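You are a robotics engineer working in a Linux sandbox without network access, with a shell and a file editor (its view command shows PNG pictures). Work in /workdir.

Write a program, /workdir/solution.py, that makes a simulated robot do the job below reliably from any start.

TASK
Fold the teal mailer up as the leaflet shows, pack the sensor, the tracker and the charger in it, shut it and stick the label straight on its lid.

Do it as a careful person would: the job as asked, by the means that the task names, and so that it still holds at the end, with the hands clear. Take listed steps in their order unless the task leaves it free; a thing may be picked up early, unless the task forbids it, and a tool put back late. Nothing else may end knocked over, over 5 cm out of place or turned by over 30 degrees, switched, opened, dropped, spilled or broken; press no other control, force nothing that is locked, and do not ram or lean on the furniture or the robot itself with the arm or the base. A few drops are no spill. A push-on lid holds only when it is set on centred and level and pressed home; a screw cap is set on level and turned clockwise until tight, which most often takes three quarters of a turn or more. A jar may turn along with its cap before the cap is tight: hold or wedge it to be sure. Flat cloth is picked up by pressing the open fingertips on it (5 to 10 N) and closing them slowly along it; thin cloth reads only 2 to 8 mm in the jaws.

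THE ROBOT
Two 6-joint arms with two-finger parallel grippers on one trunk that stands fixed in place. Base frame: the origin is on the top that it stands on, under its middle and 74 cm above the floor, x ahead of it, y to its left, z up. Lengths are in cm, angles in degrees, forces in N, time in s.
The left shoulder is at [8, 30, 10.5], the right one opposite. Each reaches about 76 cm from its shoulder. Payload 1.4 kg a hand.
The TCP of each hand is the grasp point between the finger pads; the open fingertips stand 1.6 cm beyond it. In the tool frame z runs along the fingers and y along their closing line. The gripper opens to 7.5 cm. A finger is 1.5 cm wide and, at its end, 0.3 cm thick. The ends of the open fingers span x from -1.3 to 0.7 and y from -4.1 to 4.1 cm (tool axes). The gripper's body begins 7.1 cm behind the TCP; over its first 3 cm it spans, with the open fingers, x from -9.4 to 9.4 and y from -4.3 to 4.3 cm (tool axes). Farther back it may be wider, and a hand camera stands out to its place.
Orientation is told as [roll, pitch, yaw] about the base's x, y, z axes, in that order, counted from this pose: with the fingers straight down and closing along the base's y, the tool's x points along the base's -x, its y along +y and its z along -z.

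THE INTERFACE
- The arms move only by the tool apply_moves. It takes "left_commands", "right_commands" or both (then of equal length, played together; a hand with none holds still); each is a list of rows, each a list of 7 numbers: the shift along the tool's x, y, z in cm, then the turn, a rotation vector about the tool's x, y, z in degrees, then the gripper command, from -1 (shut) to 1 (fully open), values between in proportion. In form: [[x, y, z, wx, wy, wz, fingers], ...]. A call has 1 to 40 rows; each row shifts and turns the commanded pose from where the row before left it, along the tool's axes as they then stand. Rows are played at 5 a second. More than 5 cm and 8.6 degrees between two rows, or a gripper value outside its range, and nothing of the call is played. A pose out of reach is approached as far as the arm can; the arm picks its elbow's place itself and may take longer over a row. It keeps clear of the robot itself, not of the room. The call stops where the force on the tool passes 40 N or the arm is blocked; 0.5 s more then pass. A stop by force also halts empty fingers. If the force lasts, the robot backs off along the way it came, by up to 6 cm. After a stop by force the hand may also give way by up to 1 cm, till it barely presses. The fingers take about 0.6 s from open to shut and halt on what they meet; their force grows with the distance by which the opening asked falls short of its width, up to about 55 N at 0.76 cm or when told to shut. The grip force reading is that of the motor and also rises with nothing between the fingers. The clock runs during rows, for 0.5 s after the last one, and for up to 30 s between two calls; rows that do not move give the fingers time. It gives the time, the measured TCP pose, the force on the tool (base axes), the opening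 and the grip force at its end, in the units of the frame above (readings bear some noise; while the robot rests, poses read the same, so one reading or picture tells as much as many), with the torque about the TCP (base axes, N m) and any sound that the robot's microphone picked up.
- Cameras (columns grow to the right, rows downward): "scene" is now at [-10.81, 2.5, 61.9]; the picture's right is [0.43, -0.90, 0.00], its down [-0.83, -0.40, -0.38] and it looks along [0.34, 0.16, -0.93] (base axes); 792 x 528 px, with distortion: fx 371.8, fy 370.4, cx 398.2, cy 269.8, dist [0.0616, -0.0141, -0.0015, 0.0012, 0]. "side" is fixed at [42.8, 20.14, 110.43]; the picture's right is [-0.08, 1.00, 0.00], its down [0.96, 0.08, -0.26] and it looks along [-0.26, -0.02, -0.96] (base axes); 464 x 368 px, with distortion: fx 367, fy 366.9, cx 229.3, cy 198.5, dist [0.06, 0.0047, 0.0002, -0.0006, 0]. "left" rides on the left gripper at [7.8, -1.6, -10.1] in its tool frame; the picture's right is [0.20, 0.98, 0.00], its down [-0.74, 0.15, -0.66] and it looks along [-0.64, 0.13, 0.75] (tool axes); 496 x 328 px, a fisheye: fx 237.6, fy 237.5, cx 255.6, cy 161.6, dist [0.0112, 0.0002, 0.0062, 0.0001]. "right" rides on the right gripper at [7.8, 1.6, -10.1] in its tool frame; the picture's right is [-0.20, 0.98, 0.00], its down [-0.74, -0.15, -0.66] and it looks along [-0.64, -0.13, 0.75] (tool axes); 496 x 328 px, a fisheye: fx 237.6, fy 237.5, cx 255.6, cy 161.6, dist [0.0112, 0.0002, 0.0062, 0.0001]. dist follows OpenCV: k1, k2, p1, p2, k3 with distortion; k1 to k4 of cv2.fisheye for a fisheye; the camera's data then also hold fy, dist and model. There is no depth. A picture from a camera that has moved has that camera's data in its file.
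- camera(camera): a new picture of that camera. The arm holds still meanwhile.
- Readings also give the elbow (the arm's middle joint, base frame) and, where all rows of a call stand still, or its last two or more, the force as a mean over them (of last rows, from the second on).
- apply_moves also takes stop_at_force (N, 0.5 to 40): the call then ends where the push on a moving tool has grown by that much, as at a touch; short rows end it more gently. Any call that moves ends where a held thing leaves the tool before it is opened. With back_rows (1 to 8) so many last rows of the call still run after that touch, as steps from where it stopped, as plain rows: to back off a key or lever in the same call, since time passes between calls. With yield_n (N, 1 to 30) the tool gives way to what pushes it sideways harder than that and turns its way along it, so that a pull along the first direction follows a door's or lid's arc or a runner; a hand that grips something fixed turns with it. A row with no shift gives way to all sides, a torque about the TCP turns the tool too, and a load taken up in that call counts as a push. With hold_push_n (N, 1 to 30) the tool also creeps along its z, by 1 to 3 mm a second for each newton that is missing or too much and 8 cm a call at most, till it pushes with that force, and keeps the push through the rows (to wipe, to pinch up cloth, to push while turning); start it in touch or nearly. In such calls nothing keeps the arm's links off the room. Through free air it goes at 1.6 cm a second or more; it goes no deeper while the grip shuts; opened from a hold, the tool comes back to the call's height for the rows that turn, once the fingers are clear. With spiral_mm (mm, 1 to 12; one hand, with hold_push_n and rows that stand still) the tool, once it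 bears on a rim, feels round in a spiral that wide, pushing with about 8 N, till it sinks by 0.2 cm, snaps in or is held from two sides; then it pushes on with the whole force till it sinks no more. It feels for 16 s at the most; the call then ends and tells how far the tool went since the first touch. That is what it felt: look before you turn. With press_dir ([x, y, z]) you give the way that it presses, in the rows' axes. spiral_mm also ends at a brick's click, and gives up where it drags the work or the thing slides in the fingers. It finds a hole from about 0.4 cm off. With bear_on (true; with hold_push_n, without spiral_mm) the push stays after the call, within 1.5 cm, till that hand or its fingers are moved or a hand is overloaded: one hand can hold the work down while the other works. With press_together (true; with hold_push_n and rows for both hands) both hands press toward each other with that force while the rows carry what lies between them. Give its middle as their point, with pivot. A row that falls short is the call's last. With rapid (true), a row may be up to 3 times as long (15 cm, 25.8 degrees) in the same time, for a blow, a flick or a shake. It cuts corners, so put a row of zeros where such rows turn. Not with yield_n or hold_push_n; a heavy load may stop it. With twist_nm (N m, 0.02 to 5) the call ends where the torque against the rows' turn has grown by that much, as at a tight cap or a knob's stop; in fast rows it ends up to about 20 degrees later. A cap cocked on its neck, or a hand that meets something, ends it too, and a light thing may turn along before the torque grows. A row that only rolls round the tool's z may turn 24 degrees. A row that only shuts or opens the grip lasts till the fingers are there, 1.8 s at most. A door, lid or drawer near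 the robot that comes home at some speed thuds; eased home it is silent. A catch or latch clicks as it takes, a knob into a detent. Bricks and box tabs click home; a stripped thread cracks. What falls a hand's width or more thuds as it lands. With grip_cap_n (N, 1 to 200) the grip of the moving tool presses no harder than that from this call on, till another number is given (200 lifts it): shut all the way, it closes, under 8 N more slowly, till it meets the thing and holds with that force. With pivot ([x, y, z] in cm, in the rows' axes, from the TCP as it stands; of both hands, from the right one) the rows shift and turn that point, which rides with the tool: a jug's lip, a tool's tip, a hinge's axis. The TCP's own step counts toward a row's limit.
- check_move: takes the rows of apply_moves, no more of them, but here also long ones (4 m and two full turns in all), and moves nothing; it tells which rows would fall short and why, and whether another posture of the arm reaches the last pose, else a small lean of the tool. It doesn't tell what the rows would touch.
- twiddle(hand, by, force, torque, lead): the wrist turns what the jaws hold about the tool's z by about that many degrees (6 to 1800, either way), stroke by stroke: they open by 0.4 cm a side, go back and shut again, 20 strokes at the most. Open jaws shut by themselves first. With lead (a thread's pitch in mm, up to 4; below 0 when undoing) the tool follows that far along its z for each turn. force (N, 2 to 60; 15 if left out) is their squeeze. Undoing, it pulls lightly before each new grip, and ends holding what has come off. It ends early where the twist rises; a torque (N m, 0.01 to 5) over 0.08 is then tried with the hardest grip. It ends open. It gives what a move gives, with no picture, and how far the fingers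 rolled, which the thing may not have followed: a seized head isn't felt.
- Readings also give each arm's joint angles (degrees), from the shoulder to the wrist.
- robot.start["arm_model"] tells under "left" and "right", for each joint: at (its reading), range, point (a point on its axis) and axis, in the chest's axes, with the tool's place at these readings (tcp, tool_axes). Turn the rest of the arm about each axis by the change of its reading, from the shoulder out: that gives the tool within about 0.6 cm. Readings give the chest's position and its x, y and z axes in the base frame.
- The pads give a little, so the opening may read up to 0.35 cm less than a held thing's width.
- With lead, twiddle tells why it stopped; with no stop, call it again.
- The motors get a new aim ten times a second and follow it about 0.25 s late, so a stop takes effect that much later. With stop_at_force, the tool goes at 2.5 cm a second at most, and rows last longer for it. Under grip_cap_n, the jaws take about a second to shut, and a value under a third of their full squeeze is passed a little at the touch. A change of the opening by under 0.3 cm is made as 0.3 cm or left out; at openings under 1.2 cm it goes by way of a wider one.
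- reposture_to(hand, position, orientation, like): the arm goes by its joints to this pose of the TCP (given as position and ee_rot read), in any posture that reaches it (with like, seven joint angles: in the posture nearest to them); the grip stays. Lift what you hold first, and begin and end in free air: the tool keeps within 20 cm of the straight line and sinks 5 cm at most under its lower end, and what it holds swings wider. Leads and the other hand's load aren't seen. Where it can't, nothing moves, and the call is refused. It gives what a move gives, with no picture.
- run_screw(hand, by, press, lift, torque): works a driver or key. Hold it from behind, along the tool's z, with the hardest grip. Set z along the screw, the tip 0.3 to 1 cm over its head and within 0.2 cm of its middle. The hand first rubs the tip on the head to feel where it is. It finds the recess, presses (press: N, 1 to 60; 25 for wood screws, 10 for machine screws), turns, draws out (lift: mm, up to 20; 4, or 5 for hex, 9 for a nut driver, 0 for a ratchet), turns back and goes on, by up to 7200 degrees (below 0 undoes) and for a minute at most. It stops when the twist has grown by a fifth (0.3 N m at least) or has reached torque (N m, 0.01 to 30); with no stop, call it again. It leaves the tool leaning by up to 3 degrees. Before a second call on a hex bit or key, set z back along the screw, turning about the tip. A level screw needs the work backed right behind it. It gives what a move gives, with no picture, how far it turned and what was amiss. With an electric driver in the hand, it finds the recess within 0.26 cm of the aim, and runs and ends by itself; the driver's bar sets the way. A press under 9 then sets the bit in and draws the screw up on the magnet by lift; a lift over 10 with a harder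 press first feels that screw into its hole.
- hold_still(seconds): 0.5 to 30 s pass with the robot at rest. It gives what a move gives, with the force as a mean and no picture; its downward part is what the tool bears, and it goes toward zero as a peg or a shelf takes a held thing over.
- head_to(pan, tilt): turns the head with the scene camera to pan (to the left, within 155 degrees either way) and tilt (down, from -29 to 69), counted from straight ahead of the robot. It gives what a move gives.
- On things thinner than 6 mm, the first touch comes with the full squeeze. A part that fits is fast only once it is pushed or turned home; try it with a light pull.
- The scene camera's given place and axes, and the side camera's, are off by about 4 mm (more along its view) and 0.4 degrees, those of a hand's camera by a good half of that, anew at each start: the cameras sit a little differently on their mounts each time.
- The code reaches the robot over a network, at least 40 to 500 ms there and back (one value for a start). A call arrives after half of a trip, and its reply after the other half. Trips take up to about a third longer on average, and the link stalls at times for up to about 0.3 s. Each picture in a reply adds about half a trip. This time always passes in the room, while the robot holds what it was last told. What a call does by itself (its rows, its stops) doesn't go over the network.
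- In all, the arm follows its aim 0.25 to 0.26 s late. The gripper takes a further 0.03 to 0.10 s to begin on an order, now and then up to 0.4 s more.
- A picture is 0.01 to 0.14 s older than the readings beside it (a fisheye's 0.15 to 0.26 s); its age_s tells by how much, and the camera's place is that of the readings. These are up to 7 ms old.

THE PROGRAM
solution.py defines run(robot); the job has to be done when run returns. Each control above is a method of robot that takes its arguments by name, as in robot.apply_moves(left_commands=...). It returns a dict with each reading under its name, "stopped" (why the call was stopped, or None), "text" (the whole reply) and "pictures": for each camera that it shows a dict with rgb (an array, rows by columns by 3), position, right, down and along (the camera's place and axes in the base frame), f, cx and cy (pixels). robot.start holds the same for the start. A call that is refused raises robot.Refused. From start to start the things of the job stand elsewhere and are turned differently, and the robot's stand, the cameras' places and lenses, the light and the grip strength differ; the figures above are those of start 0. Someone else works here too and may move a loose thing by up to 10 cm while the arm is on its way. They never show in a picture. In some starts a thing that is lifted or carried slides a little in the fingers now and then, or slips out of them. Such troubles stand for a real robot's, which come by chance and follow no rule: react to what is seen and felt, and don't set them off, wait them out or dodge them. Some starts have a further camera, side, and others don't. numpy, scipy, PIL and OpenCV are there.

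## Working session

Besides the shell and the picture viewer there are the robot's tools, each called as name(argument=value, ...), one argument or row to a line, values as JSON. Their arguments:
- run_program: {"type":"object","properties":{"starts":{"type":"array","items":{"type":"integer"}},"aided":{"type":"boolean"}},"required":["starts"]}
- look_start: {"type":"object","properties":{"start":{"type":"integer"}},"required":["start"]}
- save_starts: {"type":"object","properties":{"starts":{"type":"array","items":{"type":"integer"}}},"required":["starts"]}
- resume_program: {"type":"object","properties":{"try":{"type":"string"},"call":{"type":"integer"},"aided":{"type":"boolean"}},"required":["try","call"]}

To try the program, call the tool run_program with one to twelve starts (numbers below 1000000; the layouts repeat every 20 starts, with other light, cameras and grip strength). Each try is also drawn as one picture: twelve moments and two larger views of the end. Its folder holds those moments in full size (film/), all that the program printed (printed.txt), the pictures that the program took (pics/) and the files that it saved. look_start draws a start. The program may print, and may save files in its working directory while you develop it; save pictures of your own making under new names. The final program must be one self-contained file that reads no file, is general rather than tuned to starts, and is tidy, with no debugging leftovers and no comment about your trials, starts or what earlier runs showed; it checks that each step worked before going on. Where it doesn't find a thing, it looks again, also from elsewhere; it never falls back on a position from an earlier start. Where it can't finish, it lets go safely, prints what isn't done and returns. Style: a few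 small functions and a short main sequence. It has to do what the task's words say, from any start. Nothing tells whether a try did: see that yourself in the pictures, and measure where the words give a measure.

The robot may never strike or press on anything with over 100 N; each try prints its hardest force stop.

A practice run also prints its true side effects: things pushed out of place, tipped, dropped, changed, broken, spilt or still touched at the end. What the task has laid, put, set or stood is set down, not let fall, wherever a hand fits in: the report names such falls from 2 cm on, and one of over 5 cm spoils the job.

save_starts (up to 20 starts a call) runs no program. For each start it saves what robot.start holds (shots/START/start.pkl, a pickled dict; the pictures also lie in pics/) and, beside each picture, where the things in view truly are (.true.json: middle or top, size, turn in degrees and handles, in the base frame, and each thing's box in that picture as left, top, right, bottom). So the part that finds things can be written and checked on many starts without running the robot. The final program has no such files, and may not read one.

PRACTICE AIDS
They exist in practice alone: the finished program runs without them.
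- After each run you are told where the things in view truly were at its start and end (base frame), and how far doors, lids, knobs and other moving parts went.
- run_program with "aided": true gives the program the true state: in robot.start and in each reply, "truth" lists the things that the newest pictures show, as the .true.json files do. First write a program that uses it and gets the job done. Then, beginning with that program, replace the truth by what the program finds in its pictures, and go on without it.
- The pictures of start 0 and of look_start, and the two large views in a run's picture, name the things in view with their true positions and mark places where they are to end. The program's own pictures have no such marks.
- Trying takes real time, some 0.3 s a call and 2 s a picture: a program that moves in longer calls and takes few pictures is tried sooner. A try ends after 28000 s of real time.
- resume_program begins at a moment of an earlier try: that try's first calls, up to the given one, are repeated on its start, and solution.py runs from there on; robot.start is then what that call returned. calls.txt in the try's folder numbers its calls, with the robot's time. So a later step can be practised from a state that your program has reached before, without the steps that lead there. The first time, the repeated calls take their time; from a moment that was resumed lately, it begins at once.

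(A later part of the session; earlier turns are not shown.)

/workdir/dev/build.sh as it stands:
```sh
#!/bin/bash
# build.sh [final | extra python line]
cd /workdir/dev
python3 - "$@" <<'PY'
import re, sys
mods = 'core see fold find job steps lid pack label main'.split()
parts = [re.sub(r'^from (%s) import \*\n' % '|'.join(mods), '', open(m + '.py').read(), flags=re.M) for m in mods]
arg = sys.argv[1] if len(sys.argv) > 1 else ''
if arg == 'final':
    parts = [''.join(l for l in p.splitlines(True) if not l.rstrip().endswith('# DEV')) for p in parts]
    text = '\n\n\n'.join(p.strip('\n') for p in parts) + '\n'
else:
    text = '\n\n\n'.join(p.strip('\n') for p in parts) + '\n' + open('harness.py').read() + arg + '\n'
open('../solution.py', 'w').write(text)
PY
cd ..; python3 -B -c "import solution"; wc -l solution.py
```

```bash
cd /workdir/dev; ./build.sh; cp ../solution.py old/sol046.py; timeout 500 python3 kinjob.py 19 6 2>&1 | tail -30
```

```text
1722 solution.py
## layout 19
   draw [  7.7 -10.    1.8] [14.87 -1.94  0.  ]
  clear_table 346
  raise_walls 453 rz=-0.2@90 arms=1.1@111 lz=-2.5@312 lob=-1.1@348
  fold_ears 732 rob=-0.3@624 lob=-0.3@294
  roll_sides 248 rz=-2.5@157 lz=-2.5@33 arms=0.3@61 rob=-0.0@63 lob=-0.1@150
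  fold_flaps 636 lmiss=-1.7@464 lJ4=1.5@463 arms=1.2@202 lob=-1.1@447 rmiss=-1.7@213 rJ4=1.5@212 rob=-0.6@279
  pack 432 rob=-0.5@270
  shut 171 lob=-1.3@81
  stick_label 360 lTob=1.2@40
## layout 6
   draw [  4.2 -13.1   1.8] [14.97  0.88  0.  ]
  clear_table 340
  raise_walls 548 arms=1.1@118 lz=-2.5@407 lob=-1.4@438
  fold_ears 732 rob=-0.3@624 lob=-0.3@294
  roll_sides 248 rz=-2.5@157 lz=-2.5@33 arms=0.3@61 rob=-0.0@63 lob=-0.1@150
  fold_flaps 636 lmiss=-1.7@464 lJ4=1.5@463 arms=1.2@202 lob=-1.1@447 rmiss=-1.7@213 rJ4=1.5@212 rob=-0.6@279
  pack 432 rob=-0.5@270
  shut 171 lob=-1.3@81
  stick_label 384 lTob=0.7@48
```

run_program(
  starts=[11,16,19,9,0,3,6,8,10,12,13,15],
  aided=true,
)

```text
start 11: the program ran to its end; ended at 327 s after 168 calls; force stops 1, the hardest at 40 N; side effects: kit mailer left front ear is still touched; picture: runs/046_start11/film.png
truly, at the start (base frame, cm): teal mailer middle [25.8, 9.1, 0.2], turned 92.0 degrees; sensor middle [24.7, -21.1, 0.9], turned 88.0 degrees; teal mailer inside top [25.4, 9.1, 0.3], turned 92.0 degrees; tracker middle [13.4, -19.8, 0.9], turned 118.0 degrees; charger middle [1.3, -14.4, 0.9], turned 87.0 degrees; label middle [13.2, 53.2, 7.5], turned 119.0 degrees; teal mailer right front ear middle [34.1, 21.3, 0.2], turned to -0.0 degrees (shut 90.0, open 0.0); teal mailer right inner wall middle [25.3, 29.0, 0.2], turned to 0.0 degrees (shut 90.0, open 0.0); teal mailer right wall top middle [25.4, 25.6, 0.2], turned to 0.0 degrees (shut 90.0, open 0.0); teal mailer right outer wall middle [25.5, 22.1, 0.2], turned to -0.0 degrees (shut 90.0, open 0.0); teal mailer front wall middle [34.6, 9.3, 0.2], turned to -0.0 degrees (shut 90.0, open 0.0); teal mailer left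 inner wall middle [26.4, -10.8, 0.2], turned to 0.0 degrees (shut 90.0, open 0.0); teal mailer right back ear middle [16.8, 20.8, 0.2], turned to 0.0 degrees (shut 90.0, open 0.0); teal mailer left wall top middle [26.3, -7.4, 0.2], turned to 0.0 degrees (shut 90.0, open 0.0); teal mailer left front ear middle [34.8, -2.6, 0.2], turned to -0.0 degrees (shut 90.0, open 0.0); teal mailer left outer wall middle [26.2, -3.9, 0.2], turned to -0.0 degrees (shut 90.0, open 0.0)
truly, at the end (base frame, cm): teal mailer middle [25.6, -15.6, 0.2], turned -9.0 degrees; sensor middle [21.4, -32.3, 0.9], turned -83.0 degrees; teal mailer inside top [25.6, -15.3, 0.4], turned -9.0 degrees; tracker middle [29.9, -34.9, 0.9], turned 0.0 degrees; charger middle [29.9, -27.7, 0.9], turned -1.0 degrees; label middle [13.2, 53.2, 7.5], turned 119.0 degrees; teal mailer right front ear middle [36.1, -25.5, 2.0], turned to -16.8 degrees (shut 90.0, open 0.0); teal mailer front wall middle [24.4, -23.2, 2.6], turned to 49.3 degrees (shut 90.0, open 0.0); teal mailer right outer wall middle [38.4, -17.6, 0.1], turned to -0.2 degrees (shut 90.0, open 0.0); teal mailer right wall top middle [41.9, -18.2, 0.1], turned to -0.0 degrees (shut 90.0, open 0.0); teal mailer right inner wall middle [45.2, -18.7, 0.0], turned to -0.0 degrees (shut 90.0, open 0.0); teal mailer tuck flap middle [29.3, 8.1, 8.2], turned to 1.1 degrees (shut 90.0, open 0.0); teal mailer left front ear middle [12.6, -21.6, 2.3], turned to -9.2 degrees (shut 90.0, open 0.0); teal mailer right back ear middle [38.7, -9.1, 1.2], turned to 0.1 degrees (shut 90.0, open 0.0); teal mailer back wall middle [26.9, -7.2, 1.4], turned to 21.6 degrees (shut 90.0, open 0.0); label feeder middle [9.7, 51.2, 3.8], turned 119.0 degrees
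truly, parts that move: teal mailer right front ear turns from 90 (shut) to 0 (open) degrees: -0 at the start, -35.4 to 0.1 on the way, -16.8 at the end; teal mailer right inner wall turns from 90 (shut) to 0 (open) degrees: 0 at the start, 0 to 0 on the way, -0 at the end; teal mailer right wall top turns from 90 (shut) to 0 (open) degrees: 0 at the start, 0 to 0 on the way, -0 at the end; teal mailer right outer wall turns from 90 (shut) to 0 (open) degrees: -0 at the start, -0.2 to 0.1 on the way, -0.2 at the end; teal mailer front wall turns from 90 (shut) to 0 (open) degrees: -0 at the start, -0.6 to 148.8 on the way, 49.3 at the end; teal mailer left inner wall turns from 90 (shut) to 0 (open) degrees: 0 at the start, 0 to 0 on the way, 0 at the end; teal mailer right back ear turns from 90 (shut) to 0 (open) degrees: 0 at the start, 0 to 0.1 on the way, 0.1 at the end; teal mailer left wall top turns from 90 (shut) to 0 (open) degrees: 0 at the start, 0 to 0 on the way, -0 at the end

start 16: the program ran to its end; ended at 950 s after 379 calls; force stops 0; side effects: none; picture: runs/046_start16/film.png
truly, at the start (base frame, cm): teal mailer middle [24.6, 16.6, 0.2], turned 85.0 degrees; sensor middle [26.8, -14.4, 0.9], turned 126.0 degrees; teal mailer inside top [24.2, 16.7, 0.3], turned 85.0 degrees; tracker middle [16.7, -15.7, 0.9], turned 87.0 degrees; charger middle [7.0, -9.6, 0.9], turned 128.0 degrees; label middle [-0.7, 49.0, 7.5], turned 57.0 degrees; teal mailer right front ear middle [34.4, 27.8, 0.2], turned to -0.0 degrees (shut 90.0, open 0.0); teal mailer right outer wall middle [25.8, 29.6, 0.2], turned to -0.0 degrees (shut 90.0, open 0.0); teal mailer right wall top middle [26.2, 33.0, 0.2], turned to 0.0 degrees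 (shut 90.0, open 0.0); teal mailer front wall middle [33.3, 15.8, 0.2], turned to -0.0 degrees (shut 90.0, open 0.0); teal mailer right inner wall middle [26.5, 36.5, 0.2], turned to 0.0 degrees (shut 90.0, open 0.0); teal mailer right back ear middle [17.1, 29.4, 0.2], turned to 0.0 degrees (shut 90.0, open 0.0); teal mailer left front ear middle [32.1, 3.9, 0.2], turned to -0.0 degrees (shut 90.0, open 0.0); teal mailer back wall middle [15.8, 17.5, 0.2], turned to -0.0 degrees (shut 90.0, open 0.0); teal mailer left outer wall middle [23.4, 3.7, 0.2], turned to -0.0 degrees (shut 90.0, open 0.0); teal mailer left inner wall middle [22.7, -3.2, 0.2], turned to 0.0 degrees (shut 90.0, open 0.0)
truly, at the end (base frame, cm): teal mailer middle [26.8, 1.5, 0.2], turned 47.0 degrees; sensor middle [20.5, -32.1, 0.9], turned -81.0 degrees; teal mailer inside top [26.5, 1.7, 0.3], turned 47.0 degrees; tracker middle [29.5, -34.9, 0.9], turned 0.0 degrees; charger middle [29.7, -28.0, 0.9], turned 0.0 degrees; label middle [-0.7, 49.0, 7.5], turned 57.0 degrees; teal mailer right lid wing middle [27.2, 12.9, 12.2], turned to 90.8 degrees (shut 90.0, open 0.0); teal mailer right wall top middle [33.2, 8.5, 6.5], turned to 87.5 degrees (shut 90.0, open 0.0); teal mailer right outer wall middle [33.4, 8.7, 3.3], turned to 89.6 degrees (shut 90.0, open 0.0); teal mailer right inner wall middle [33.0, 8.2, 3.4], turned to 91.8 degrees (shut 90.0, open 0.0); teal mailer tuck flap middle [18.6, 9.0, 17.2], turned to 74.5 degrees (shut 90.0, open 0.0); teal mailer lid middle [20.0, 7.7, 10.7], turned to -40.1 degrees (shut 90.0, open 0.0); teal mailer back wall middle [22.6, 5.3, 3.3], turned to 90.0 degrees (shut 90.0, open 0.0); teal mailer left wall top middle [20.3, -5.5,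 6.4], turned to 91.2 degrees (shut 90.0, open 0.0); teal mailer left outer wall middle [20.1, -5.8, 3.3], turned to 89.6 degrees (shut 90.0, open 0.0); teal mailer left inner wall middle [20.6, -5.2, 3.3], turned to 88.1 degrees (shut 90.0, open 0.0)
truly, parts that move: teal mailer right front ear turns from 90 (shut) to 0 (open) degrees: -0 at the start, -77.3 to 155.3 on the way, 89.5 at the end; teal mailer right outer wall turns from 90 (shut) to 0 (open) degrees: -0 at the start, -0.6 to 90.5 on the way, 89.6 at the end; teal mailer right wall top turns from 90 (shut) to 0 (open) degrees: 0 at the start, -1.2 to 98.8 on the way, 87.5 at the end; teal mailer front wall turns from 90 (shut) to 0 (open) degrees: -0 at the start, -0.1 to 160.8 on the way, 90.2 at the end; teal mailer right inner wall turns from 90 (shut) to 0 (open) degrees: 0 at the start, 0 to 111.2 on the way, 91.8 at the end; teal mailer right back ear turns from 90 (shut) to 0 (open) degrees: 0 at the start, -76.3 to 155.3 on the way, 89.5 at the end; teal mailer left front ear turns from 90 (shut) to 0 (open) degrees: -0 at the start, -77.3 to 156.9 on the way, 89.5 at the end; teal mailer back wall turns from 90 (shut) to 0 (open) degrees: -0 at the start, -0.1 to 160.4 on the way, 90 at the end

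start 19: the program ran to its end; ended at 849 s after 366 calls; force stops 2, the hardest at 40 N; side effects: none; picture: runs/046_start19/film.png
truly, at the start (base frame, cm): teal mailer middle [21.4, 17.8, 0.2], turned 63.0 degrees; sensor middle [22.4, -6.0, 0.9], turned 99.0 degrees; teal mailer inside top [21.0, 17.9, 0.3], turned 63.0 degrees; tracker middle [24.0, -15.1, 0.9], turned 115.0 degrees; charger middle [7.7, -10.0, 0.9], turned 86.0 degrees; label middle [8.6, 51.9, 7.5], turned 65.0 degrees; teal mailer right front ear middle [34.5, 24.6, 0.2], turned to -0.0 degrees (shut 90.0, open 0.0); teal mailer right inner wall middle [30.4, 35.5, 0.2], turned to 0.0 degrees (shut 90.0, open 0.0); teal mailer right wall top middle [28.8, 32.5, 0.2], turned to 0.0 degrees (shut 90.0, open 0.0); teal mailer right outer wall middle [27.2, 29.4, 0.2], turned to -0.0 degrees (shut 90.0, open 0.0); teal mailer front wall middle [29.2, 13.8, 0.2], turned to 0.0 degrees (shut 90.0, open 0.0); teal mailer right back ear middle [19.1, 32.4, 0.2], turned to 0.0 degrees (shut 90.0, open 0.0); teal mailer back wall middle [13.5, 21.7, 0.2], turned to -0.0 degrees (shut 90.0, open 0.0); teal mailer right lid wing middle [10.8, 35.5, 0.2], turned to 0.0 degrees (shut 90.0, open 0.0); teal mailer left front ear middle [23.7, 3.2, 0.2], turned to -0.0 degrees (shut 90.0, open 0.0); teal mailer left outer wall middle [15.5, 6.2, 0.2], turned to -0.0 degrees (shut 90.0, open 0.0)
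truly, at the end (base frame, cm): teal mailer middle [31.5, -0.7, 0.2], turned 87.0 degrees; sensor middle [21.0, -32.6, 0.9], turned -96.0 degrees; teal mailer inside top [31.1, -0.6, 0.3], turned 87.0 degrees; tracker middle [30.0, -35.1, 0.9], turned -1.0 degrees; charger middle [30.7, -28.1, 0.9], turned -1.0 degrees; label middle [8.6, 51.9, 7.5], turned 65.0 degrees; teal mailer left inner wall middle [30.5, -20.5, 0.2], turned to 0.4 degrees (shut 90.0, open 0.0); teal mailer right inner wall middle [32.3, 15.1, 5.2], turned to -2.5 degrees (shut 90.0, open 0.0); teal mailer left wall top middle [30.6, -17.1, 0.2], turned to -0.5 degrees (shut 90.0, open 0.0); teal mailer right wall top middle [32.3, 15.3, 1.8], turned to 84.4 degrees (shut 90.0, open 0.0); teal mailer left outer wall middle [30.8, -13.6, 0.2], turned to 0.1 degrees (shut 90.0, open 0.0); teal mailer right outer wall middle [32.1, 12.3, 0.8], turned to 11.7 degrees (shut 90.0, open 0.0); teal mailer right lid wing middle [21.4, 10.9, 9.9], turned to -0.2 degrees (shut 90.0, open 0.0); teal mailer left front ear middle [34.9, -10.2, 3.7], turned to 93.7 degrees (shut 90.0, open 0.0); teal mailer left lid wing middle [20.3, -11.1, 9.9], turned to -0.1 degrees (shut 90.0, open 0.0); teal mailer left back ear middle [27.5, -9.8, 3.4], turned to 92.9 degrees (shut 90.0, open 0.0)
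truly, parts that move: teal mailer right front ear turns from 90 (shut) to 0 (open) degrees: -0 at the start, -69.3 to 157.4 on the way, 88.5 at the end; teal mailer right inner wall turns from 90 (shut) to 0 (open) degrees: 0 at the start, -25.6 to 112 on the way, -2.5 at the end; teal mailer right wall top turns from 90 (shut) to 0 (open) degrees: 0 at the start, 0 to 146.8 on the way, 84.4 at the end; teal mailer right outer wall turns from 90 (shut) to 0 (open) degrees: -0 at the start, -6.4 to 90.5 on the way, 11.7 at the end; teal mailer front wall turns from 90 (shut) to 0 (open) degrees: 0 at the start, 0 to 158.3 on the way, 76.6 at the end; teal mailer right back ear turns from 90 (shut) to 0 (open) degrees: 0 at the start, -73.6 to 157.4 on the way, 88.2 at the end; teal mailer back wall turns from 90 (shut) to 0 (open) degrees: -0 at the start, -0.1 to 159.6 on the way, 83.4 at the end; teal mailer right lid wing turns from 90 (shut) to 0 (open) degrees: 0 at the start, -0.3 to 0.1 on the way, -0.2 at the end

start 9: the program ran to its end; ended at 426 s after 199 calls; force stops 1, the hardest at 40 N; side effects: none; picture: runs/046_start9/film.png
truly, at the start (base frame, cm): teal mailer middle [20.6, 16.5, 0.2], turned 113.0 degrees; sensor middle [27.3, -13.9, 0.9], turned 128.0 degrees; teal mailer inside top [20.3, 16.4, 0.3], turned 113.0 degrees; tracker middle [17.7, -15.9, 0.9], turned 77.0 degrees; charger middle [3.1, -14.0, 0.9], turned 117.0 degrees; label middle [16.9, 51.1, 7.5], turned 88.0 degrees; teal mailer front wall middle [28.7, 19.9, 0.2], turned to 0.0 degrees (shut 90.0, open 0.0); teal mailer right front ear middle [24.0, 30.9, 0.2], turned to -0.0 degrees (shut 90.0, open 0.0); teal mailer left front ear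 middle [33.2, 8.8, 0.2], turned to -0.0 degrees (shut 90.0, open 0.0); teal mailer right outer wall middle [15.6, 28.5, 0.2], turned to -0.0 degrees (shut 90.0, open 0.0); teal mailer left outer wall middle [25.6, 4.5, 0.2], turned to -0.0 degrees (shut 90.0, open 0.0); teal mailer left inner wall middle [28.3, -1.8, 0.2], turned to 0.0 degrees (shut 90.0, open 0.0); teal mailer left wall top middle [27.0, 1.3, 0.2], turned to 0.0 degrees (shut 90.0, open 0.0); teal mailer back wall middle [12.5, 13.1, 0.2], turned to -0.0 degrees (shut 90.0, open 0.0); teal mailer right back ear middle [8.0, 24.3, 0.2], turned to 0.0 degrees (shut 90.0, open 0.0); label feeder middle [12.8, 51.3, 3.8], turned 88.0 degrees
truly, at the end (base frame, cm): teal mailer middle [26.2, -17.8, 2.7], turned -13.0 degrees; sensor middle [20.8, -31.9, 0.9], turned -81.0 degrees; teal mailer inside top [26.3, -17.4, 2.6], turned -13.0 degrees; tracker middle [28.9, -34.8, 0.9], turned 0.0 degrees; charger middle [29.7, -28.1, 0.9], turned -2.0 degrees; label middle [16.9, 51.1, 7.5], turned 88.0 degrees; teal mailer right front ear middle [36.2, -25.3, 8.6], turned to -39.9 degrees (shut 90.0, open 0.0); teal mailer front wall middle [25.4, -21.3, 7.9], turned to 92.2 degrees (shut 90.0, open 0.0); teal mailer right outer wall middle [38.9, -20.8, 2.6], turned to -0.6 degrees (shut 90.0, open 0.0); teal mailer right wall top middle [42.3, -21.6, 2.6], turned to -0.0 degrees (shut 90.0, open 0.0); teal mailer right inner wall middle [45.6, -22.3, 2.5], turned to 0.0 degrees (shut 90.0, open 0.0); teal mailer left front ear middle [13.8, -19.9, 8.5], turned to -31.7 degrees (shut 90.0, open 0.0); teal mailer right back ear middle [39.7, -12.6, 0.1], turned to 0.1 degrees (shut 90.0, open 0.0); teal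 mailer back wall middle [28.0, -9.8, 0.2], turned to 26.2 degrees (shut 90.0, open 0.0); label feeder middle [12.8, 51.3, 3.8], turned 88.0 degrees; teal mailer tuck flap middle [31.8, 6.7, 0.6], turned to 1.2 degrees (shut 90.0, open 0.0)
truly, parts that move: teal mailer front wall turns from 90 (shut) to 0 (open) degrees: 0 at the start, 0 to 159 on the way, 92.2 at the end; teal mailer right front ear turns from 90 (shut) to 0 (open) degrees: -0 at the start, -71.6 to 0.3 on the way, -39.9 at the end; teal mailer left front ear turns from 90 (shut) to 0 (open) degrees: -0 at the start, -40.1 to 0.1 on the way, -31.7 at the end; teal mailer right outer wall turns from 90 (shut) to 0 (open) degrees: -0 at the start, -0.6 to 0.6 on the way, -0.6 at the end; teal mailer left outer wall turns from 90 (shut) to 0 (open) degrees: -0 at the start, -0.1 to 3.9 on the way, -0.1 at the end; teal mailer left inner wall turns from 90 (shut) to 0 (open) degrees: 0 at the start, 0 to 0 on the way, -0 at the end; teal mailer left wall top turns from 90 (shut) to 0 (open) degrees: 0 at the start, 0 to 0 on the way, -0 at the end; teal mailer back wall turns from 90 (shut) to 0 (open) degrees: -0 at the start, -0.2 to 66.5 on the way, 26.2 at the end

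start 0: the program ran to its end; ended at 1294 s after 614 calls; force stops 0; side effects: none; picture: runs/046_start0/film.png
truly, at the start (base frame, cm): teal mailer middle [22.6, 16.8, 0.2], turned 100.0 degrees; sensor middle [25.2, -16.8, 0.9], turned 68.0 degrees; teal mailer inside top [22.2, 16.7, 0.3], turned 100.0 degrees; tracker middle [16.4, -14.7, 0.9], turned 64.0 degrees; charger middle [8.1, -13.4, 0.9], turned 76.0 degrees; label middle [14.0, 58.0, 7.5], turned 71.0 degrees; teal mailer right front ear middle [29.2, 30.0, 0.2], turned to -0.0 degrees (shut 90.0, open 0.0); teal mailer front wall middle [31.3, 18.2, 0.2], turned to 0.0 degrees (shut 90.0, open 0.0); teal mailer right outer wall middle [20.5, 29.6, 0.2], turned to -0.0 degrees (shut 90.0, open 0.0); teal mailer right wall top middle [19.9, 33.0, 0.2], turned to 0.0 degrees (shut 90.0, open 0.0); teal mailer right inner wall middle [19.3, 36.4, 0.2], turned to 0.0 degrees (shut 90.0, open 0.0); teal mailer left front ear middle [33.2, 6.4, 0.2], turned to -0.0 degrees (shut 90.0, open 0.0); teal mailer right back ear middle [12.1, 27.1, 0.2], turned to 0.0 degrees (shut 90.0, open 0.0); teal mailer back wall middle [13.9, 15.3, 0.2], turned to -0.0 degrees (shut 90.0, open 0.0); teal mailer left outer wall middle [24.8, 3.9, 0.2], turned to -0.0 degrees (shut 90.0, open 0.0); teal mailer left inner wall middle [26.0, -2.9, 0.2], turned to 0.0 degrees (shut 90.0, open 0.0)
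truly, at the end (base frame, cm): teal mailer middle [25.9, -5.7, 0.2], turned 35.0 degrees; teal mailer inside top [25.7, -5.4, 0.3], turned 35.0 degrees; label middle [27.5, -4.2, 6.4], turned -145.0 degrees; teal mailer front wall middle [29.2, -10.3, 3.3], turned to 89.4 degrees (shut 90.0, open 0.0); teal mailer tuck flap middle [29.0, -10.1, 3.2], turned to 88.2 degrees (shut 90.0, open 0.0); teal mailer left wall top middle [18.1, -11.2, 6.5], turned to 88.1 degrees (shut 90.0, open 0.0); teal mailer left lid wing middle [18.7, -10.7, 3.9], turned to 89.1 degrees (shut 90.0, open 0.0); teal mailer left outer wall middle [17.8, -11.4, 3.3], turned to 89.6 degrees (shut 90.0, open 0.0); teal mailer lid middle [25.9, -5.7, 6.2], turned to 91.4 degrees (shut 90.0, open 0.0); teal mailer right wall top middle [33.7, -0.2, 6.5], turned to 87.3 degrees (shut 90.0, open 0.0); teal mailer right lid wing middle [32.9, -0.6, 3.9], turned to 91.0 degrees (shut 90.0, open 0.0); teal mailer right inner wall middle [33.3, -0.4, 3.4], turned to 92.1 degrees (shut 90.0, open 0.0); teal mailer right outer wall middle [33.9, 0.0, 3.3], turned to 89.6 degrees (shut 90.0, open 0.0); label feeder middle [10.2, 59.3, 3.8], turned 71.0 degrees; teal mailer back wall middle [22.7, -1.1, 3.3], turned to 91.0 degrees (shut 90.0, open 0.0)
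truly, parts that move: teal mailer right front ear turns from 90 (shut) to 0 (open) degrees: -0 at the start, -41.2 to 157.6 on the way, 89.5 at the end; teal mailer front wall turns from 90 (shut) to 0 (open) degrees: 0 at the start, 0 to 150.2 on the way, 89.4 at the end; teal mailer right outer wall turns from 90 (shut) to 0 (open) degrees: -0 at the start, -2.1 to 90.5 on the way, 89.6 at the end; teal mailer right wall top turns from 90 (shut) to 0 (open) degrees: 0 at the start, -0.1 to 98.9 on the way, 87.3 at the end; teal mailer right inner wall turns from 90 (shut) to 0 (open) degrees: 0 at the start, 0 to 98 on the way, 92.1 at the end; teal mailer left front ear turns from 90 (shut) to 0 (open) degrees: -0 at the start, -41.2 to 157.7 on the way, 89.5 at the end; teal mailer right back ear turns from 90 (shut) to 0 (open) degrees: 0 at the start, -75.7 to 156.6 on the way, 89.5 at the end; teal mailer back wall turns from 90 (shut) to 0 (open) degrees: -0 at the start, -0 to 160.3 on the way, 91 at the end

start 3: the simulator could not run this start; take another

start 6: the program ran to its end; ended at 1284 s after 533 calls; force stops 0; side effects: none; picture: runs/046_start6/film.png
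truly, at the start (base frame, cm): teal mailer middle [23.1, 20.3, 0.2], turned 111.0 degrees; sensor middle [22.5, -16.7, 0.9], turned 109.0 degrees; teal mailer inside top [22.7, 20.2, 0.3], turned 111.0 degrees; tracker middle [13.1, -9.2, 0.9], turned 58.0 degrees; charger middle [4.2, -13.1, 0.9], turned 77.0 degrees; label middle [13.8, 54.4, 7.5], turned 126.0 degrees; teal mailer front wall middle [31.2, 23.6, 0.2], turned to 0.0 degrees (shut 90.0, open 0.0); teal mailer right front ear middle [26.7, 34.7, 0.2], turned to -0.0 degrees (shut 90.0, open 0.0); teal mailer left front ear middle [35.5, 12.4, 0.2], turned to -0.0 degrees (shut 90.0, open 0.0); teal mailer right outer wall middle [18.3, 32.4, 0.2], turned to -0.0 degrees (shut 90.0, open 0.0); teal mailer right wall top middle [17.0, 35.7, 0.2], turned to 0.0 degrees (shut 90.0, open 0.0); teal mailer left outer wall middle [27.8, 8.2, 0.2], turned to -0.0 degrees (shut 90.0, open 0.0); teal mailer right inner wall middle [15.8, 38.9, 0.2], turned to 0.0 degrees (shut 90.0, open 0.0); teal mailer left wall top middle [29.1, 5.0, 0.2], turned to 0.0 degrees (shut 90.0, open 0.0); teal mailer back wall middle [14.9, 17.1, 0.2], turned to -0.0 degrees (shut 90.0, open 0.0); teal mailer left inner wall middle [30.3, 1.8, 0.2], turned to 0.0 degrees (shut 90.0, open 0.0)
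truly, at the end (base frame, cm): teal mailer middle [25.6, -5.5, 0.2], turned 35.0 degrees; sensor middle [29.6, -1.9, 1.2], turned -54.0 degrees; teal mailer inside top [25.4, -5.1, 0.3], turned 35.0 degrees; charger middle [20.7, -7.9, 1.2], turned 125.0 degrees; label middle [27.1, -4.4, 6.4], turned -144.0 degrees; teal mailer front wall middle [28.9, -10.1, 3.3], turned to 89.4 degrees (shut 90.0, open 0.0); teal mailer left front ear middle [19.6, -13.5, 3.2], turned to 89.5 degrees (shut 90.0, open 0.0); teal mailer tuck flap middle [28.7, -9.9, 3.2], turned to 88.2 degrees (shut 90.0, open 0.0); teal mailer left wall top middle [17.8, -10.9, 6.5], turned to 88.0 degrees (shut 90.0, open 0.0); teal mailer left lid wing middle [18.5, -10.3, 3.9], turned to 91.0 degrees (shut 90.0, open 0.0); teal mailer left outer wall middle [17.5, -11.1, 3.3], turned to 89.6 degrees (shut 90.0, open 0.0); teal mailer left inner wall middle [18.1, -10.7, 3.4], turned to 91.4 degrees (shut 90.0, open 0.0); teal mailer lid middle [25.6, -5.4, 6.2], turned to 91.4 degrees (shut 90.0, open 0.0); label feeder middle [10.5, 52.1, 3.8], turned 126.0 degrees; teal mailer left back ear middle [16.1, -8.4, 3.1], turned to 89.5 degrees (shut 90.0, open 0.0); teal mailer right front ear middle [35.3, -2.6, 3.2], turned to 89.5 degrees (shut 90.0, open 0.0)
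truly, parts that move: teal mailer front wall turns from 90 (shut) to 0 (open) degrees: 0 at the start, 0 to 157.9 on the way, 89.4 at the end; teal mailer right front ear turns from 90 (shut) to 0 (open) degrees: -0 at the start, -68.2 to 157.5 on the way, 89.5 at the end; teal mailer left front ear turns from 90 (shut) to 0 (open) degrees: -0 at the start, -68.2 to 157.4 on the way, 89.5 at the end; teal mailer right outer wall turns from 90 (shut) to 0 (open) degrees: -0 at the start, -0.4 to 90.5 on the way, 89.6 at the end; teal mailer right wall top turns from 90 (shut) to 0 (open) degrees: 0 at the start, 0 to 98.8 on the way, 86.7 at the end; teal mailer left outer wall turns from 90 (shut) to 0 (open) degrees: -0 at the start, -4.4 to 90.5 on the way, 89.6 at the end; teal mailer right inner wall turns from 90 (shut) to 0 (open) degrees: 0 at the start, 0 to 97.8 on the way, 92.6 at the end; teal mailer left wall top turns from 90 (shut) to 0 (open) degrees: 0 at the start, -0.1 to 98.9 on the way, 88 at the end

start 8: the program ran to its end; ended at 1170 s after 515 calls; force stops 0; side effects: none; picture: runs/046_start8/film.png
truly, at the start (base frame, cm): teal mailer middle [24.9, 21.1, 0.2], turned 95.0 degrees; sensor middle [23.3, -8.0, 0.9], turned 101.0 degrees; teal mailer inside top [24.5, 21.0, 0.3], turned 95.0 degrees; tracker middle [14.2, -15.3, 0.9], turned 48.0 degrees; charger middle [13.4, -0.5, 0.9], turned 131.0 degrees; label middle [3.2, 50.4, 7.5], turned 85.0 degrees; teal mailer right front ear middle [32.5, 33.8, 0.2], turned to -0.0 degrees (shut 90.0, open 0.0); teal mailer front wall middle [33.7, 21.8, 0.2], turned to -0.0 degrees (shut 90.0, open 0.0); teal mailer right outer wall middle [23.8, 34.0,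 0.2], turned to -0.0 degrees (shut 90.0, open 0.0); teal mailer right wall top middle [23.5, 37.5, 0.2], turned to 0.0 degrees (shut 90.0, open 0.0); teal mailer left front ear middle [34.6, 9.9, 0.2], turned to -0.0 degrees (shut 90.0, open 0.0); teal mailer right inner wall middle [23.2, 40.9, 0.2], turned to 0.0 degrees (shut 90.0, open 0.0); teal mailer right back ear middle [15.3, 32.3, 0.2], turned to 0.0 degrees (shut 90.0, open 0.0); teal mailer left outer wall middle [26.1, 8.1, 0.2], turned to -0.0 degrees (shut 90.0, open 0.0); teal mailer back wall middle [16.1, 20.3, 0.2], turned to -0.0 degrees (shut 90.0, open 0.0); teal mailer left wall top middle [26.4, 4.7, 0.2], turned to 0.0 degrees (shut 90.0, open 0.0)
truly, at the end (base frame, cm): teal mailer middle [25.6, -5.8, 0.2], turned 36.0 degrees; sensor middle [29.3, -2.5, 1.2], turned 125.0 degrees; teal mailer inside top [25.4, -5.5, 0.3], turned 36.0 degrees; charger middle [20.5, -8.6, 1.2], turned 124.0 degrees; label middle [26.6, -4.8, 6.4], turned -145.0 degrees; teal mailer left front ear middle [19.7, -14.0, 3.2], turned to 89.5 degrees (shut 90.0, open 0.0); teal mailer front wall middle [28.9, -10.5, 3.3], turned to 89.3 degrees (shut 90.0, open 0.0); teal mailer tuck flap middle [28.7, -10.2, 3.2], turned to 88.3 degrees (shut 90.0, open 0.0); teal mailer left wall top middle [17.9, -11.4, 6.5], turned to 81.5 degrees (shut 90.0, open 0.0); teal mailer left lid wing middle [18.4, -10.8, 3.9], turned to 89.1 degrees (shut 90.0, open 0.0); teal mailer left inner wall middle [18.2, -11.2, 3.5], turned to 97.8 degrees (shut 90.0, open 0.0); teal mailer left outer wall middle [17.6, -11.6, 3.3], turned to 89.6 degrees (shut 90.0, open 0.0); teal mailer lid middle [25.6, -5.8, 6.2], turned to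 91.3 degrees (shut 90.0, open 0.0); teal mailer left back ear middle [16.1, -8.9, 3.1], turned to 89.5 degrees (shut 90.0, open 0.0); teal mailer right front ear middle [35.2, -2.9, 3.2], turned to 89.5 degrees (shut 90.0, open 0.0); teal mailer right back ear middle [31.5, 2.2, 3.1], turned to 89.5 degrees (shut 90.0, open 0.0)
truly, parts that move: teal mailer right front ear turns from 90 (shut) to 0 (open) degrees: -0 at the start, -69.3 to 156.6 on the way, 89.5 at the end; teal mailer front wall turns from 90 (shut) to 0 (open) degrees: -0 at the start, -0 to 158.3 on the way, 89.3 at the end; teal mailer right outer wall turns from 90 (shut) to 0 (open) degrees: -0 at the start, -0.6 to 90.5 on the way, 89.6 at the end; teal mailer right wall top turns from 90 (shut) to 0 (open) degrees: 0 at the start, -0.6 to 98.9 on the way, 87.4 at the end; teal mailer left front ear turns from 90 (shut) to 0 (open) degrees: -0 at the start, -69.3 to 157.9 on the way, 89.5 at the end; teal mailer right inner wall turns from 90 (shut) to 0 (open) degrees: 0 at the start, 0 to 96.4 on the way, 92 at the end; teal mailer right back ear turns from 90 (shut) to 0 (open) degrees: 0 at the start, -76 to 156.8 on the way, 89.5 at the end; teal mailer left outer wall turns from 90 (shut) to 0 (open) degrees: -0 at the start, -0.8 to 90.5 on the way, 89.6 at the end

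start 10: the program ran to its end; ended at 1144 s after 512 calls; force stops 0; side effects: none; picture: runs/046_start10/film.png
truly, at the start (base frame, cm): teal mailer middle [23.6, 23.1, 0.2], turned 96.0 degrees; sensor middle [23.2, -17.6, 0.9], turned 116.0 degrees; teal mailer inside top [23.2, 23.0, 0.3], turned 96.0 degrees; tracker middle [14.3, -10.1, 0.9], turned 104.0 degrees; charger middle [3.5, -11.0, 0.9], turned 114.0 degrees; label middle [2.0, 48.1, 7.5], turned 85.0 degrees; teal mailer front wall middle [32.3, 24.0, 0.2], turned to 0.0 degrees (shut 90.0, open 0.0); teal mailer right front ear middle [30.9, 35.9, 0.2], turned to -0.0 degrees (shut 90.0, open 0.0); teal mailer left front ear middle [33.4, 12.0, 0.2], turned to -0.0 degrees (shut 90.0, open 0.0); teal mailer right outer wall middle [22.2, 36.0, 0.2], turned to -0.0 degrees (shut 90.0, open 0.0); teal mailer right wall top middle [21.8, 39.5, 0.2], turned to 0.0 degrees (shut 90.0, open 0.0); teal mailer right inner wall middle [21.5, 42.9, 0.2], turned to 0.0 degrees (shut 90.0, open 0.0); teal mailer left outer wall middle [24.9, 10.1, 0.2], turned to -0.0 degrees (shut 90.0, open 0.0); teal mailer back wall middle [14.8, 22.1, 0.2], turned to -0.0 degrees (shut 90.0, open 0.0); teal mailer left wall top middle [25.3, 6.7, 0.2], turned to 0.0 degrees (shut 90.0, open 0.0); teal mailer left inner wall middle [25.7, 3.3, 0.2], turned to 0.0 degrees (shut 90.0, open 0.0)
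truly, at the end (base frame, cm): teal mailer middle [25.8, -5.8, 0.2], turned 35.0 degrees; sensor middle [29.3, -2.2, 1.2], turned 126.0 degrees; teal mailer inside top [25.6, -5.4, 0.3], turned 35.0 degrees; charger middle [20.6, -8.3, 1.2], turned 122.0 degrees; label middle [26.5, -4.4, 6.4], turned -144.0 degrees; teal mailer front wall middle [29.0, -10.4, 3.3], turned to 89.4 degrees (shut 90.0, open 0.0); teal mailer left front ear middle [19.8, -13.8, 3.2], turned to 89.5 degrees (shut 90.0, open 0.0); teal mailer tuck flap middle [28.8, -10.2, 3.2], turned to 88.2 degrees (shut 90.0, open 0.0); teal mailer left wall top middle [18.0, -11.2, 6.5], turned to 89.0 degrees (shut 90.0, open 0.0); teal mailer left lid wing middle [18.5, -10.7, 3.9], turned to 89.1 degrees (shut 90.0, open 0.0); teal mailer left outer wall middle [17.7, -11.4, 3.3], turned to 89.6 degrees (shut 90.0, open 0.0); teal mailer left inner wall middle [18.3, -11.0, 3.4], turned to 90.3 degrees (shut 90.0, open 0.0); teal mailer lid middle [25.8, -5.7, 6.2], turned to 91.4 degrees (shut 90.0, open 0.0); teal mailer left back ear middle [16.2, -8.6, 3.1], turned to 89.5 degrees (shut 90.0, open 0.0); teal mailer right front ear middle [35.4, -3.0, 3.2], turned to 89.5 degrees (shut 90.0, open 0.0); teal mailer right back ear middle [31.8, 2.2, 3.1], turned to 89.5 degrees (shut 90.0, open 0.0)
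truly, parts that move: teal mailer front wall turns from 90 (shut) to 0 (open) degrees: 0 at the start, 0 to 157.6 on the way, 89.4 at the end; teal mailer right front ear turns from 90 (shut) to 0 (open) degrees: -0 at the start, -67.1 to 156.8 on the way, 89.5 at the end; teal mailer left front ear turns from 90 (shut) to 0 (open) degrees: -0 at the start, -67.1 to 157.3 on the way, 89.5 at the end; teal mailer right outer wall turns from 90 (shut) to 0 (open) degrees: -0 at the start, -0.4 to 90.5 on the way, 89.6 at the end; teal mailer right wall top turns from 90 (shut) to 0 (open) degrees: 0 at the start, -1 to 98.4 on the way, 88.2 at the end; teal mailer right inner wall turns from 90 (shut) to 0 (open) degrees: 0 at the start, 0 to 96.5 on the way, 91.1 at the end; teal mailer left outer wall turns from 90 (shut) to 0 (open) degrees: -0 at the start, -2.1 to 90.5 on the way, 89.6 at the end; teal mailer back wall turns from 90 (shut) to 0 (open) degrees: -0 at the start, -0.1 to 160.4 on the way, 91 at the end

start 12: the program ran to its end; ended at 1343 s after 606 calls; force stops 0; side effects: none; picture: runs/046_start12/film.png
truly, at the start (base frame, cm): teal mailer middle [21.9, 18.1, 0.2], turned 119.0 degrees; sensor middle [22.1, -15.2, 0.9], turned 74.0 degrees; teal mailer inside top [21.6, 17.9, 0.3], turned 119.0 degrees; tracker middle [13.0, -16.4, 0.9], turned 87.0 degrees; charger middle [3.3, -10.4, 0.9], turned 64.0 degrees; label middle [14.9, 51.8, 7.5], turned 59.0 degrees; teal mailer front wall middle [29.7, 22.2, 0.2], turned to 0.0 degrees (shut 90.0, open 0.0); teal mailer right front ear middle [23.8, 32.7, 0.2], turned to -0.0 degrees (shut 90.0, open 0.0); teal mailer left front ear middle [35.3, 11.7,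 0.2], turned to -0.0 degrees (shut 90.0, open 0.0); teal mailer right outer wall middle [15.7, 29.5, 0.2], turned to -0.0 degrees (shut 90.0, open 0.0); teal mailer left outer wall middle [28.2, 6.6, 0.2], turned to -0.0 degrees (shut 90.0, open 0.0); teal mailer right wall top middle [14.1, 32.5, 0.2], turned to 0.0 degrees (shut 90.0, open 0.0); teal mailer left wall top middle [29.8, 3.6, 0.2], turned to 0.0 degrees (shut 90.0, open 0.0); teal mailer right inner wall middle [12.4, 35.6, 0.2], turned to 0.0 degrees (shut 90.0, open 0.0); teal mailer left inner wall middle [31.5, 0.6, 0.2], turned to 0.0 degrees (shut 90.0, open 0.0); teal mailer back wall middle [14.2, 13.8, 0.2], turned to -0.0 degrees (shut 90.0, open 0.0)
truly, at the end (base frame, cm): teal mailer middle [25.9, -5.8, 0.2], turned 35.0 degrees; sensor middle [28.8, -2.2, 1.2], turned -56.0 degrees; teal mailer inside top [25.6, -5.5, 0.3], turned 35.0 degrees; charger middle [20.4, -8.5, 1.2], turned 126.0 degrees; label middle [27.2, -4.7, 6.4], turned -145.0 degrees; teal mailer front wall middle [29.1, -10.5, 3.3], turned to 89.3 degrees (shut 90.0, open 0.0); teal mailer left front ear middle [19.9, -13.9, 3.2], turned to 89.5 degrees (shut 90.0, open 0.0); teal mailer tuck flap middle [29.0, -10.3, 3.2], turned to 88.3 degrees (shut 90.0, open 0.0); teal mailer left wall top middle [18.1, -11.3, 6.5], turned to 89.8 degrees (shut 90.0, open 0.0); teal mailer left lid wing middle [18.6, -10.8, 3.9], turned to 89.1 degrees (shut 90.0, open 0.0); teal mailer left outer wall middle [17.8, -11.5, 3.3], turned to 89.6 degrees (shut 90.0, open 0.0); teal mailer left inner wall middle [18.4, -11.1, 3.4], turned to 89.6 degrees (shut 90.0, open 0.0); teal mailer lid middle [25.8, -5.8, 6.2], turned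 to 91.3 degrees (shut 90.0, open 0.0); label feeder middle [11.4, 53.9, 3.8], turned 59.0 degrees; teal mailer left back ear middle [16.3, -8.8, 3.1], turned to 89.5 degrees (shut 90.0, open 0.0); teal mailer right front ear middle [35.5, -3.0, 3.2], turned to 89.5 degrees (shut 90.0, open 0.0)
truly, parts that move: teal mailer front wall turns from 90 (shut) to 0 (open) degrees: 0 at the start, 0 to 157.5 on the way, 89.3 at the end; teal mailer right front ear turns from 90 (shut) to 0 (open) degrees: -0 at the start, -66.9 to 157.9 on the way, 89.5 at the end; teal mailer left front ear turns from 90 (shut) to 0 (open) degrees: -0 at the start, -66.9 to 156.1 on the way, 89.5 at the end; teal mailer right outer wall turns from 90 (shut) to 0 (open) degrees: -0 at the start, -2.8 to 90.5 on the way, 89.6 at the end; teal mailer left outer wall turns from 90 (shut) to 0 (open) degrees: -0 at the start, -3 to 90.5 on the way, 89.6 at the end; teal mailer right wall top turns from 90 (shut) to 0 (open) degrees: 0 at the start, -0.4 to 98.9 on the way, 87.8 at the end; teal mailer left wall top turns from 90 (shut) to 0 (open) degrees: 0 at the start, -0.7 to 98.9 on the way, 89.8 at the end; teal mailer right inner wall turns from 90 (shut) to 0 (open) degrees: 0 at the start, 0 to 97.3 on the way, 91.6 at the end

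start 13: the program ran to its end; ended at 1215 s after 534 calls; force stops 0; side effects: none; picture: runs/046_start13/film.png
truly, at the start (base frame, cm): teal mailer middle [22.9, 23.3, 0.2], turned 99.0 degrees; sensor middle [13.6, -3.0, 0.9], turned 76.0 degrees; teal mailer inside top [22.5, 23.2, 0.3], turned 99.0 degrees; tracker middle [19.8, -13.6, 0.9], turned 101.0 degrees; charger middle [5.4, -13.5, 0.9], turned 108.0 degrees; label middle [9.3, 58.4, 7.5], turned 89.0 degrees; teal mailer front wall middle [31.6, 24.7, 0.2], turned to 0.0 degrees (shut 90.0, open 0.0); teal mailer right front ear middle [29.6, 36.5, 0.2], turned to -0.0 degrees (shut 90.0, open 0.0); teal mailer left front ear middle [33.4, 12.9, 0.2], turned to -0.0 degrees (shut 90.0, open 0.0); teal mailer right outer wall middle [20.8, 36.1, 0.2], turned to -0.0 degrees (shut 90.0, open 0.0); teal mailer right wall top middle [20.3, 39.6, 0.2], turned to 0.0 degrees (shut 90.0, open 0.0); teal mailer left outer wall middle [25.0, 10.5, 0.2], turned to -0.0 degrees (shut 90.0, open 0.0); teal mailer right inner wall middle [19.7, 43.0, 0.2], turned to 0.0 degrees (shut 90.0, open 0.0); teal mailer left wall top middle [25.6, 7.0, 0.2], turned to 0.0 degrees (shut 90.0, open 0.0); teal mailer back wall middle [14.2, 21.9, 0.2], turned to -0.0 degrees (shut 90.0, open 0.0); teal mailer right back ear middle [12.5, 33.8, 0.2], turned to 0.0 degrees (shut 90.0, open 0.0)
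truly, at the end (base frame, cm): teal mailer middle [25.8, -5.9, 0.2], turned 36.0 degrees; sensor middle [29.6, -2.3, 1.2], turned 127.0 degrees; teal mailer inside top [25.6, -5.6, 0.3], turned 36.0 degrees; charger middle [20.4, -8.3, 1.2], turned 125.0 degrees; label middle [27.3, -4.5, 6.4], turned -144.0 degrees; teal mailer left front ear middle [19.9, -14.0, 3.2], turned to 89.6 degrees (shut 90.0, open 0.0); teal mailer front wall middle [29.1, -10.5, 3.3], turned to 89.3 degrees (shut 90.0, open 0.0); teal mailer tuck flap middle [29.0, -10.3, 3.2], turned to 88.3 degrees (shut 90.0, open 0.0); teal mailer left wall top middle [18.1, -11.4, 6.5], turned to 86.9 degrees (shut 90.0, open 0.0); teal mailer left lid wing middle [18.7, -10.9, 3.9], turned to 89.1 degrees (shut 90.0, open 0.0); teal mailer left outer wall middle [17.8, -11.6, 3.3], turned to 89.6 degrees (shut 90.0, open 0.0); teal mailer left inner wall middle [18.4, -11.2, 3.4], turned to 92.5 degrees (shut 90.0, open 0.0); teal mailer lid middle [25.8, -5.8, 6.2], turned to 91.3 degrees (shut 90.0, open 0.0); teal mailer left back ear middle [16.3, -8.9, 3.1], turned to 89.5 degrees (shut 90.0, open 0.0); teal mailer right front ear middle [35.4, -2.9, 3.2], turned to 89.6 degrees (shut 90.0, open 0.0); teal mailer right back ear middle [31.8, 2.2, 3.1], turned to 89.5 degrees (shut 90.0, open 0.0)
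truly, parts that move: teal mailer front wall turns from 90 (shut) to 0 (open) degrees: 0 at the start, 0 to 153.1 on the way, 89.3 at the end; teal mailer right front ear turns from 90 (shut) to 0 (open) degrees: -0 at the start, -52.1 to 158.7 on the way, 89.6 at the end; teal mailer left front ear turns from 90 (shut) to 0 (open) degrees: -0 at the start, -52.1 to 157.4 on the way, 89.6 at the end; teal mailer right outer wall turns from 90 (shut) to 0 (open) degrees: -0 at the start, -0.5 to 90.5 on the way, 89.6 at the end; teal mailer right wall top turns from 90 (shut) to 0 (open) degrees: 0 at the start, -1.2 to 98.8 on the way, 83.8 at the end; teal mailer left outer wall turns from 90 (shut) to 0 (open) degrees: -0 at the start, -3.2 to 90.5 on the way, 89.6 at the end; teal mailer right inner wall turns from 90 (shut) to 0 (open) degrees: 0 at the start, 0 to 103 on the way, 95.5 at the end; teal mailer left wall top turns from 90 (shut) to 0 (open) degrees: 0 at the start, -0.9 to 99 on the way, 86.9 at the end

start 15: the program ran to its end; ended at 1244 s after 531 calls; force stops 0; side effects: none; picture: runs/046_start15/film.png
truly, at the start (base frame, cm): teal mailer middle [19.3, 23.1, 0.2], turned 102.0 degrees; sensor middle [24.6, -13.9, 0.9], turned 71.0 degrees; teal mailer inside top [18.9, 23.0, 0.3], turned 102.0 degrees; tracker middle [15.6, -9.8, 0.9], turned 90.0 degrees; charger middle [7.4, -7.8, 0.9], turned 101.0 degrees; label middle [7.7, 57.5, 7.5], turned 51.0 degrees; teal mailer front wall middle [27.9, 24.8, 0.2], turned to 0.0 degrees (shut 90.0, open 0.0); teal mailer right front ear middle [25.4, 36.6, 0.2], turned to -0.0 degrees (shut 90.0, open 0.0); teal mailer left front ear middle [30.2, 13.1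, 0.2], turned to -0.0 degrees (shut 90.0, open 0.0); teal mailer right outer wall middle [16.7, 35.8, 0.2], turned to -0.0 degrees (shut 90.0, open 0.0); teal mailer right wall top middle [16.0, 39.2, 0.2], turned to 0.0 degrees (shut 90.0, open 0.0); teal mailer left outer wall middle [22.0, 10.3, 0.2], turned to -0.0 degrees (shut 90.0, open 0.0); teal mailer right inner wall middle [15.3, 42.5, 0.2], turned to 0.0 degrees (shut 90.0, open 0.0); teal mailer left wall top middle [22.7, 6.9, 0.2], turned to 0.0 degrees (shut 90.0, open 0.0); teal mailer back wall middle [10.7, 21.3, 0.2], turned to -0.0 degrees (shut 90.0, open 0.0); teal mailer left inner wall middle [23.4, 3.6, 0.2], turned to 0.0 degrees (shut 90.0, open 0.0)
truly, at the end (base frame, cm): teal mailer middle [26.4, -5.5, 0.2], turned 35.0 degrees; sensor middle [30.0, -2.4, 1.2], turned 126.0 degrees; teal mailer inside top [26.1, -5.1, 0.3], turned 35.0 degrees; charger middle [21.1, -8.9, 1.2], turned 122.0 degrees; label middle [27.6, -4.4, 6.4], turned -146.0 degrees; teal mailer left front ear middle [20.3, -13.5, 3.2], turned to 89.5 degrees (shut 90.0, open 0.0); teal mailer front wall middle [29.6, -10.2, 3.3], turned to 89.4 degrees (shut 90.0, open 0.0); teal mailer tuck flap middle [29.4, -9.9, 3.2], turned to 88.2 degrees (shut 90.0, open 0.0); teal mailer left wall top middle [18.5, -10.9, 6.5], turned to 89.8 degrees (shut 90.0, open 0.0); teal mailer left lid wing middle [19.1, -10.4, 3.9], turned to 89.1 degrees (shut 90.0, open 0.0); teal mailer left outer wall middle [18.3, -11.1, 3.3], turned to 89.6 degrees (shut 90.0, open 0.0); teal mailer left inner wall middle [18.8, -10.7, 3.4], turned to 89.6 degrees (shut 90.0, open 0.0); teal mailer lid middle [26.3, -5.4, 6.2], turned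 to 91.4 degrees (shut 90.0, open 0.0); teal mailer left back ear middle [16.8, -8.3, 3.1], turned to 89.5 degrees (shut 90.0, open 0.0); teal mailer right front ear middle [36.0, -2.7, 3.2], turned to 89.5 degrees (shut 90.0, open 0.0); teal mailer right back ear middle [32.4, 2.5, 3.1], turned to 89.5 degrees (shut 90.0, open 0.0)
truly, parts that move: teal mailer front wall turns from 90 (shut) to 0 (open) degrees: 0 at the start, 0 to 159.4 on the way, 89.4 at the end; teal mailer right front ear turns from 90 (shut) to 0 (open) degrees: -0 at the start, -72.8 to 157.2 on the way, 89.5 at the end; teal mailer left front ear turns from 90 (shut) to 0 (open) degrees: -0 at the start, -72.8 to 157.8 on the way, 89.5 at the end; teal mailer right outer wall turns from 90 (shut) to 0 (open) degrees: -0 at the start, -5.4 to 90.5 on the way, 89.6 at the end; teal mailer right wall top turns from 90 (shut) to 0 (open) degrees: 0 at the start, -0.2 to 98.8 on the way, 86.8 at the end; teal mailer left outer wall turns from 90 (shut) to 0 (open) degrees: -0 at the start, -1.3 to 90.5 on the way, 89.6 at the end; teal mailer right inner wall turns from 90 (shut) to 0 (open) degrees: 0 at the start, 0 to 112.3 on the way, 92.5 at the end; teal mailer left wall top turns from 90 (shut) to 0 (open) degrees: 0 at the start, -0.8 to 99 on the way, 89.8 at the end
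```

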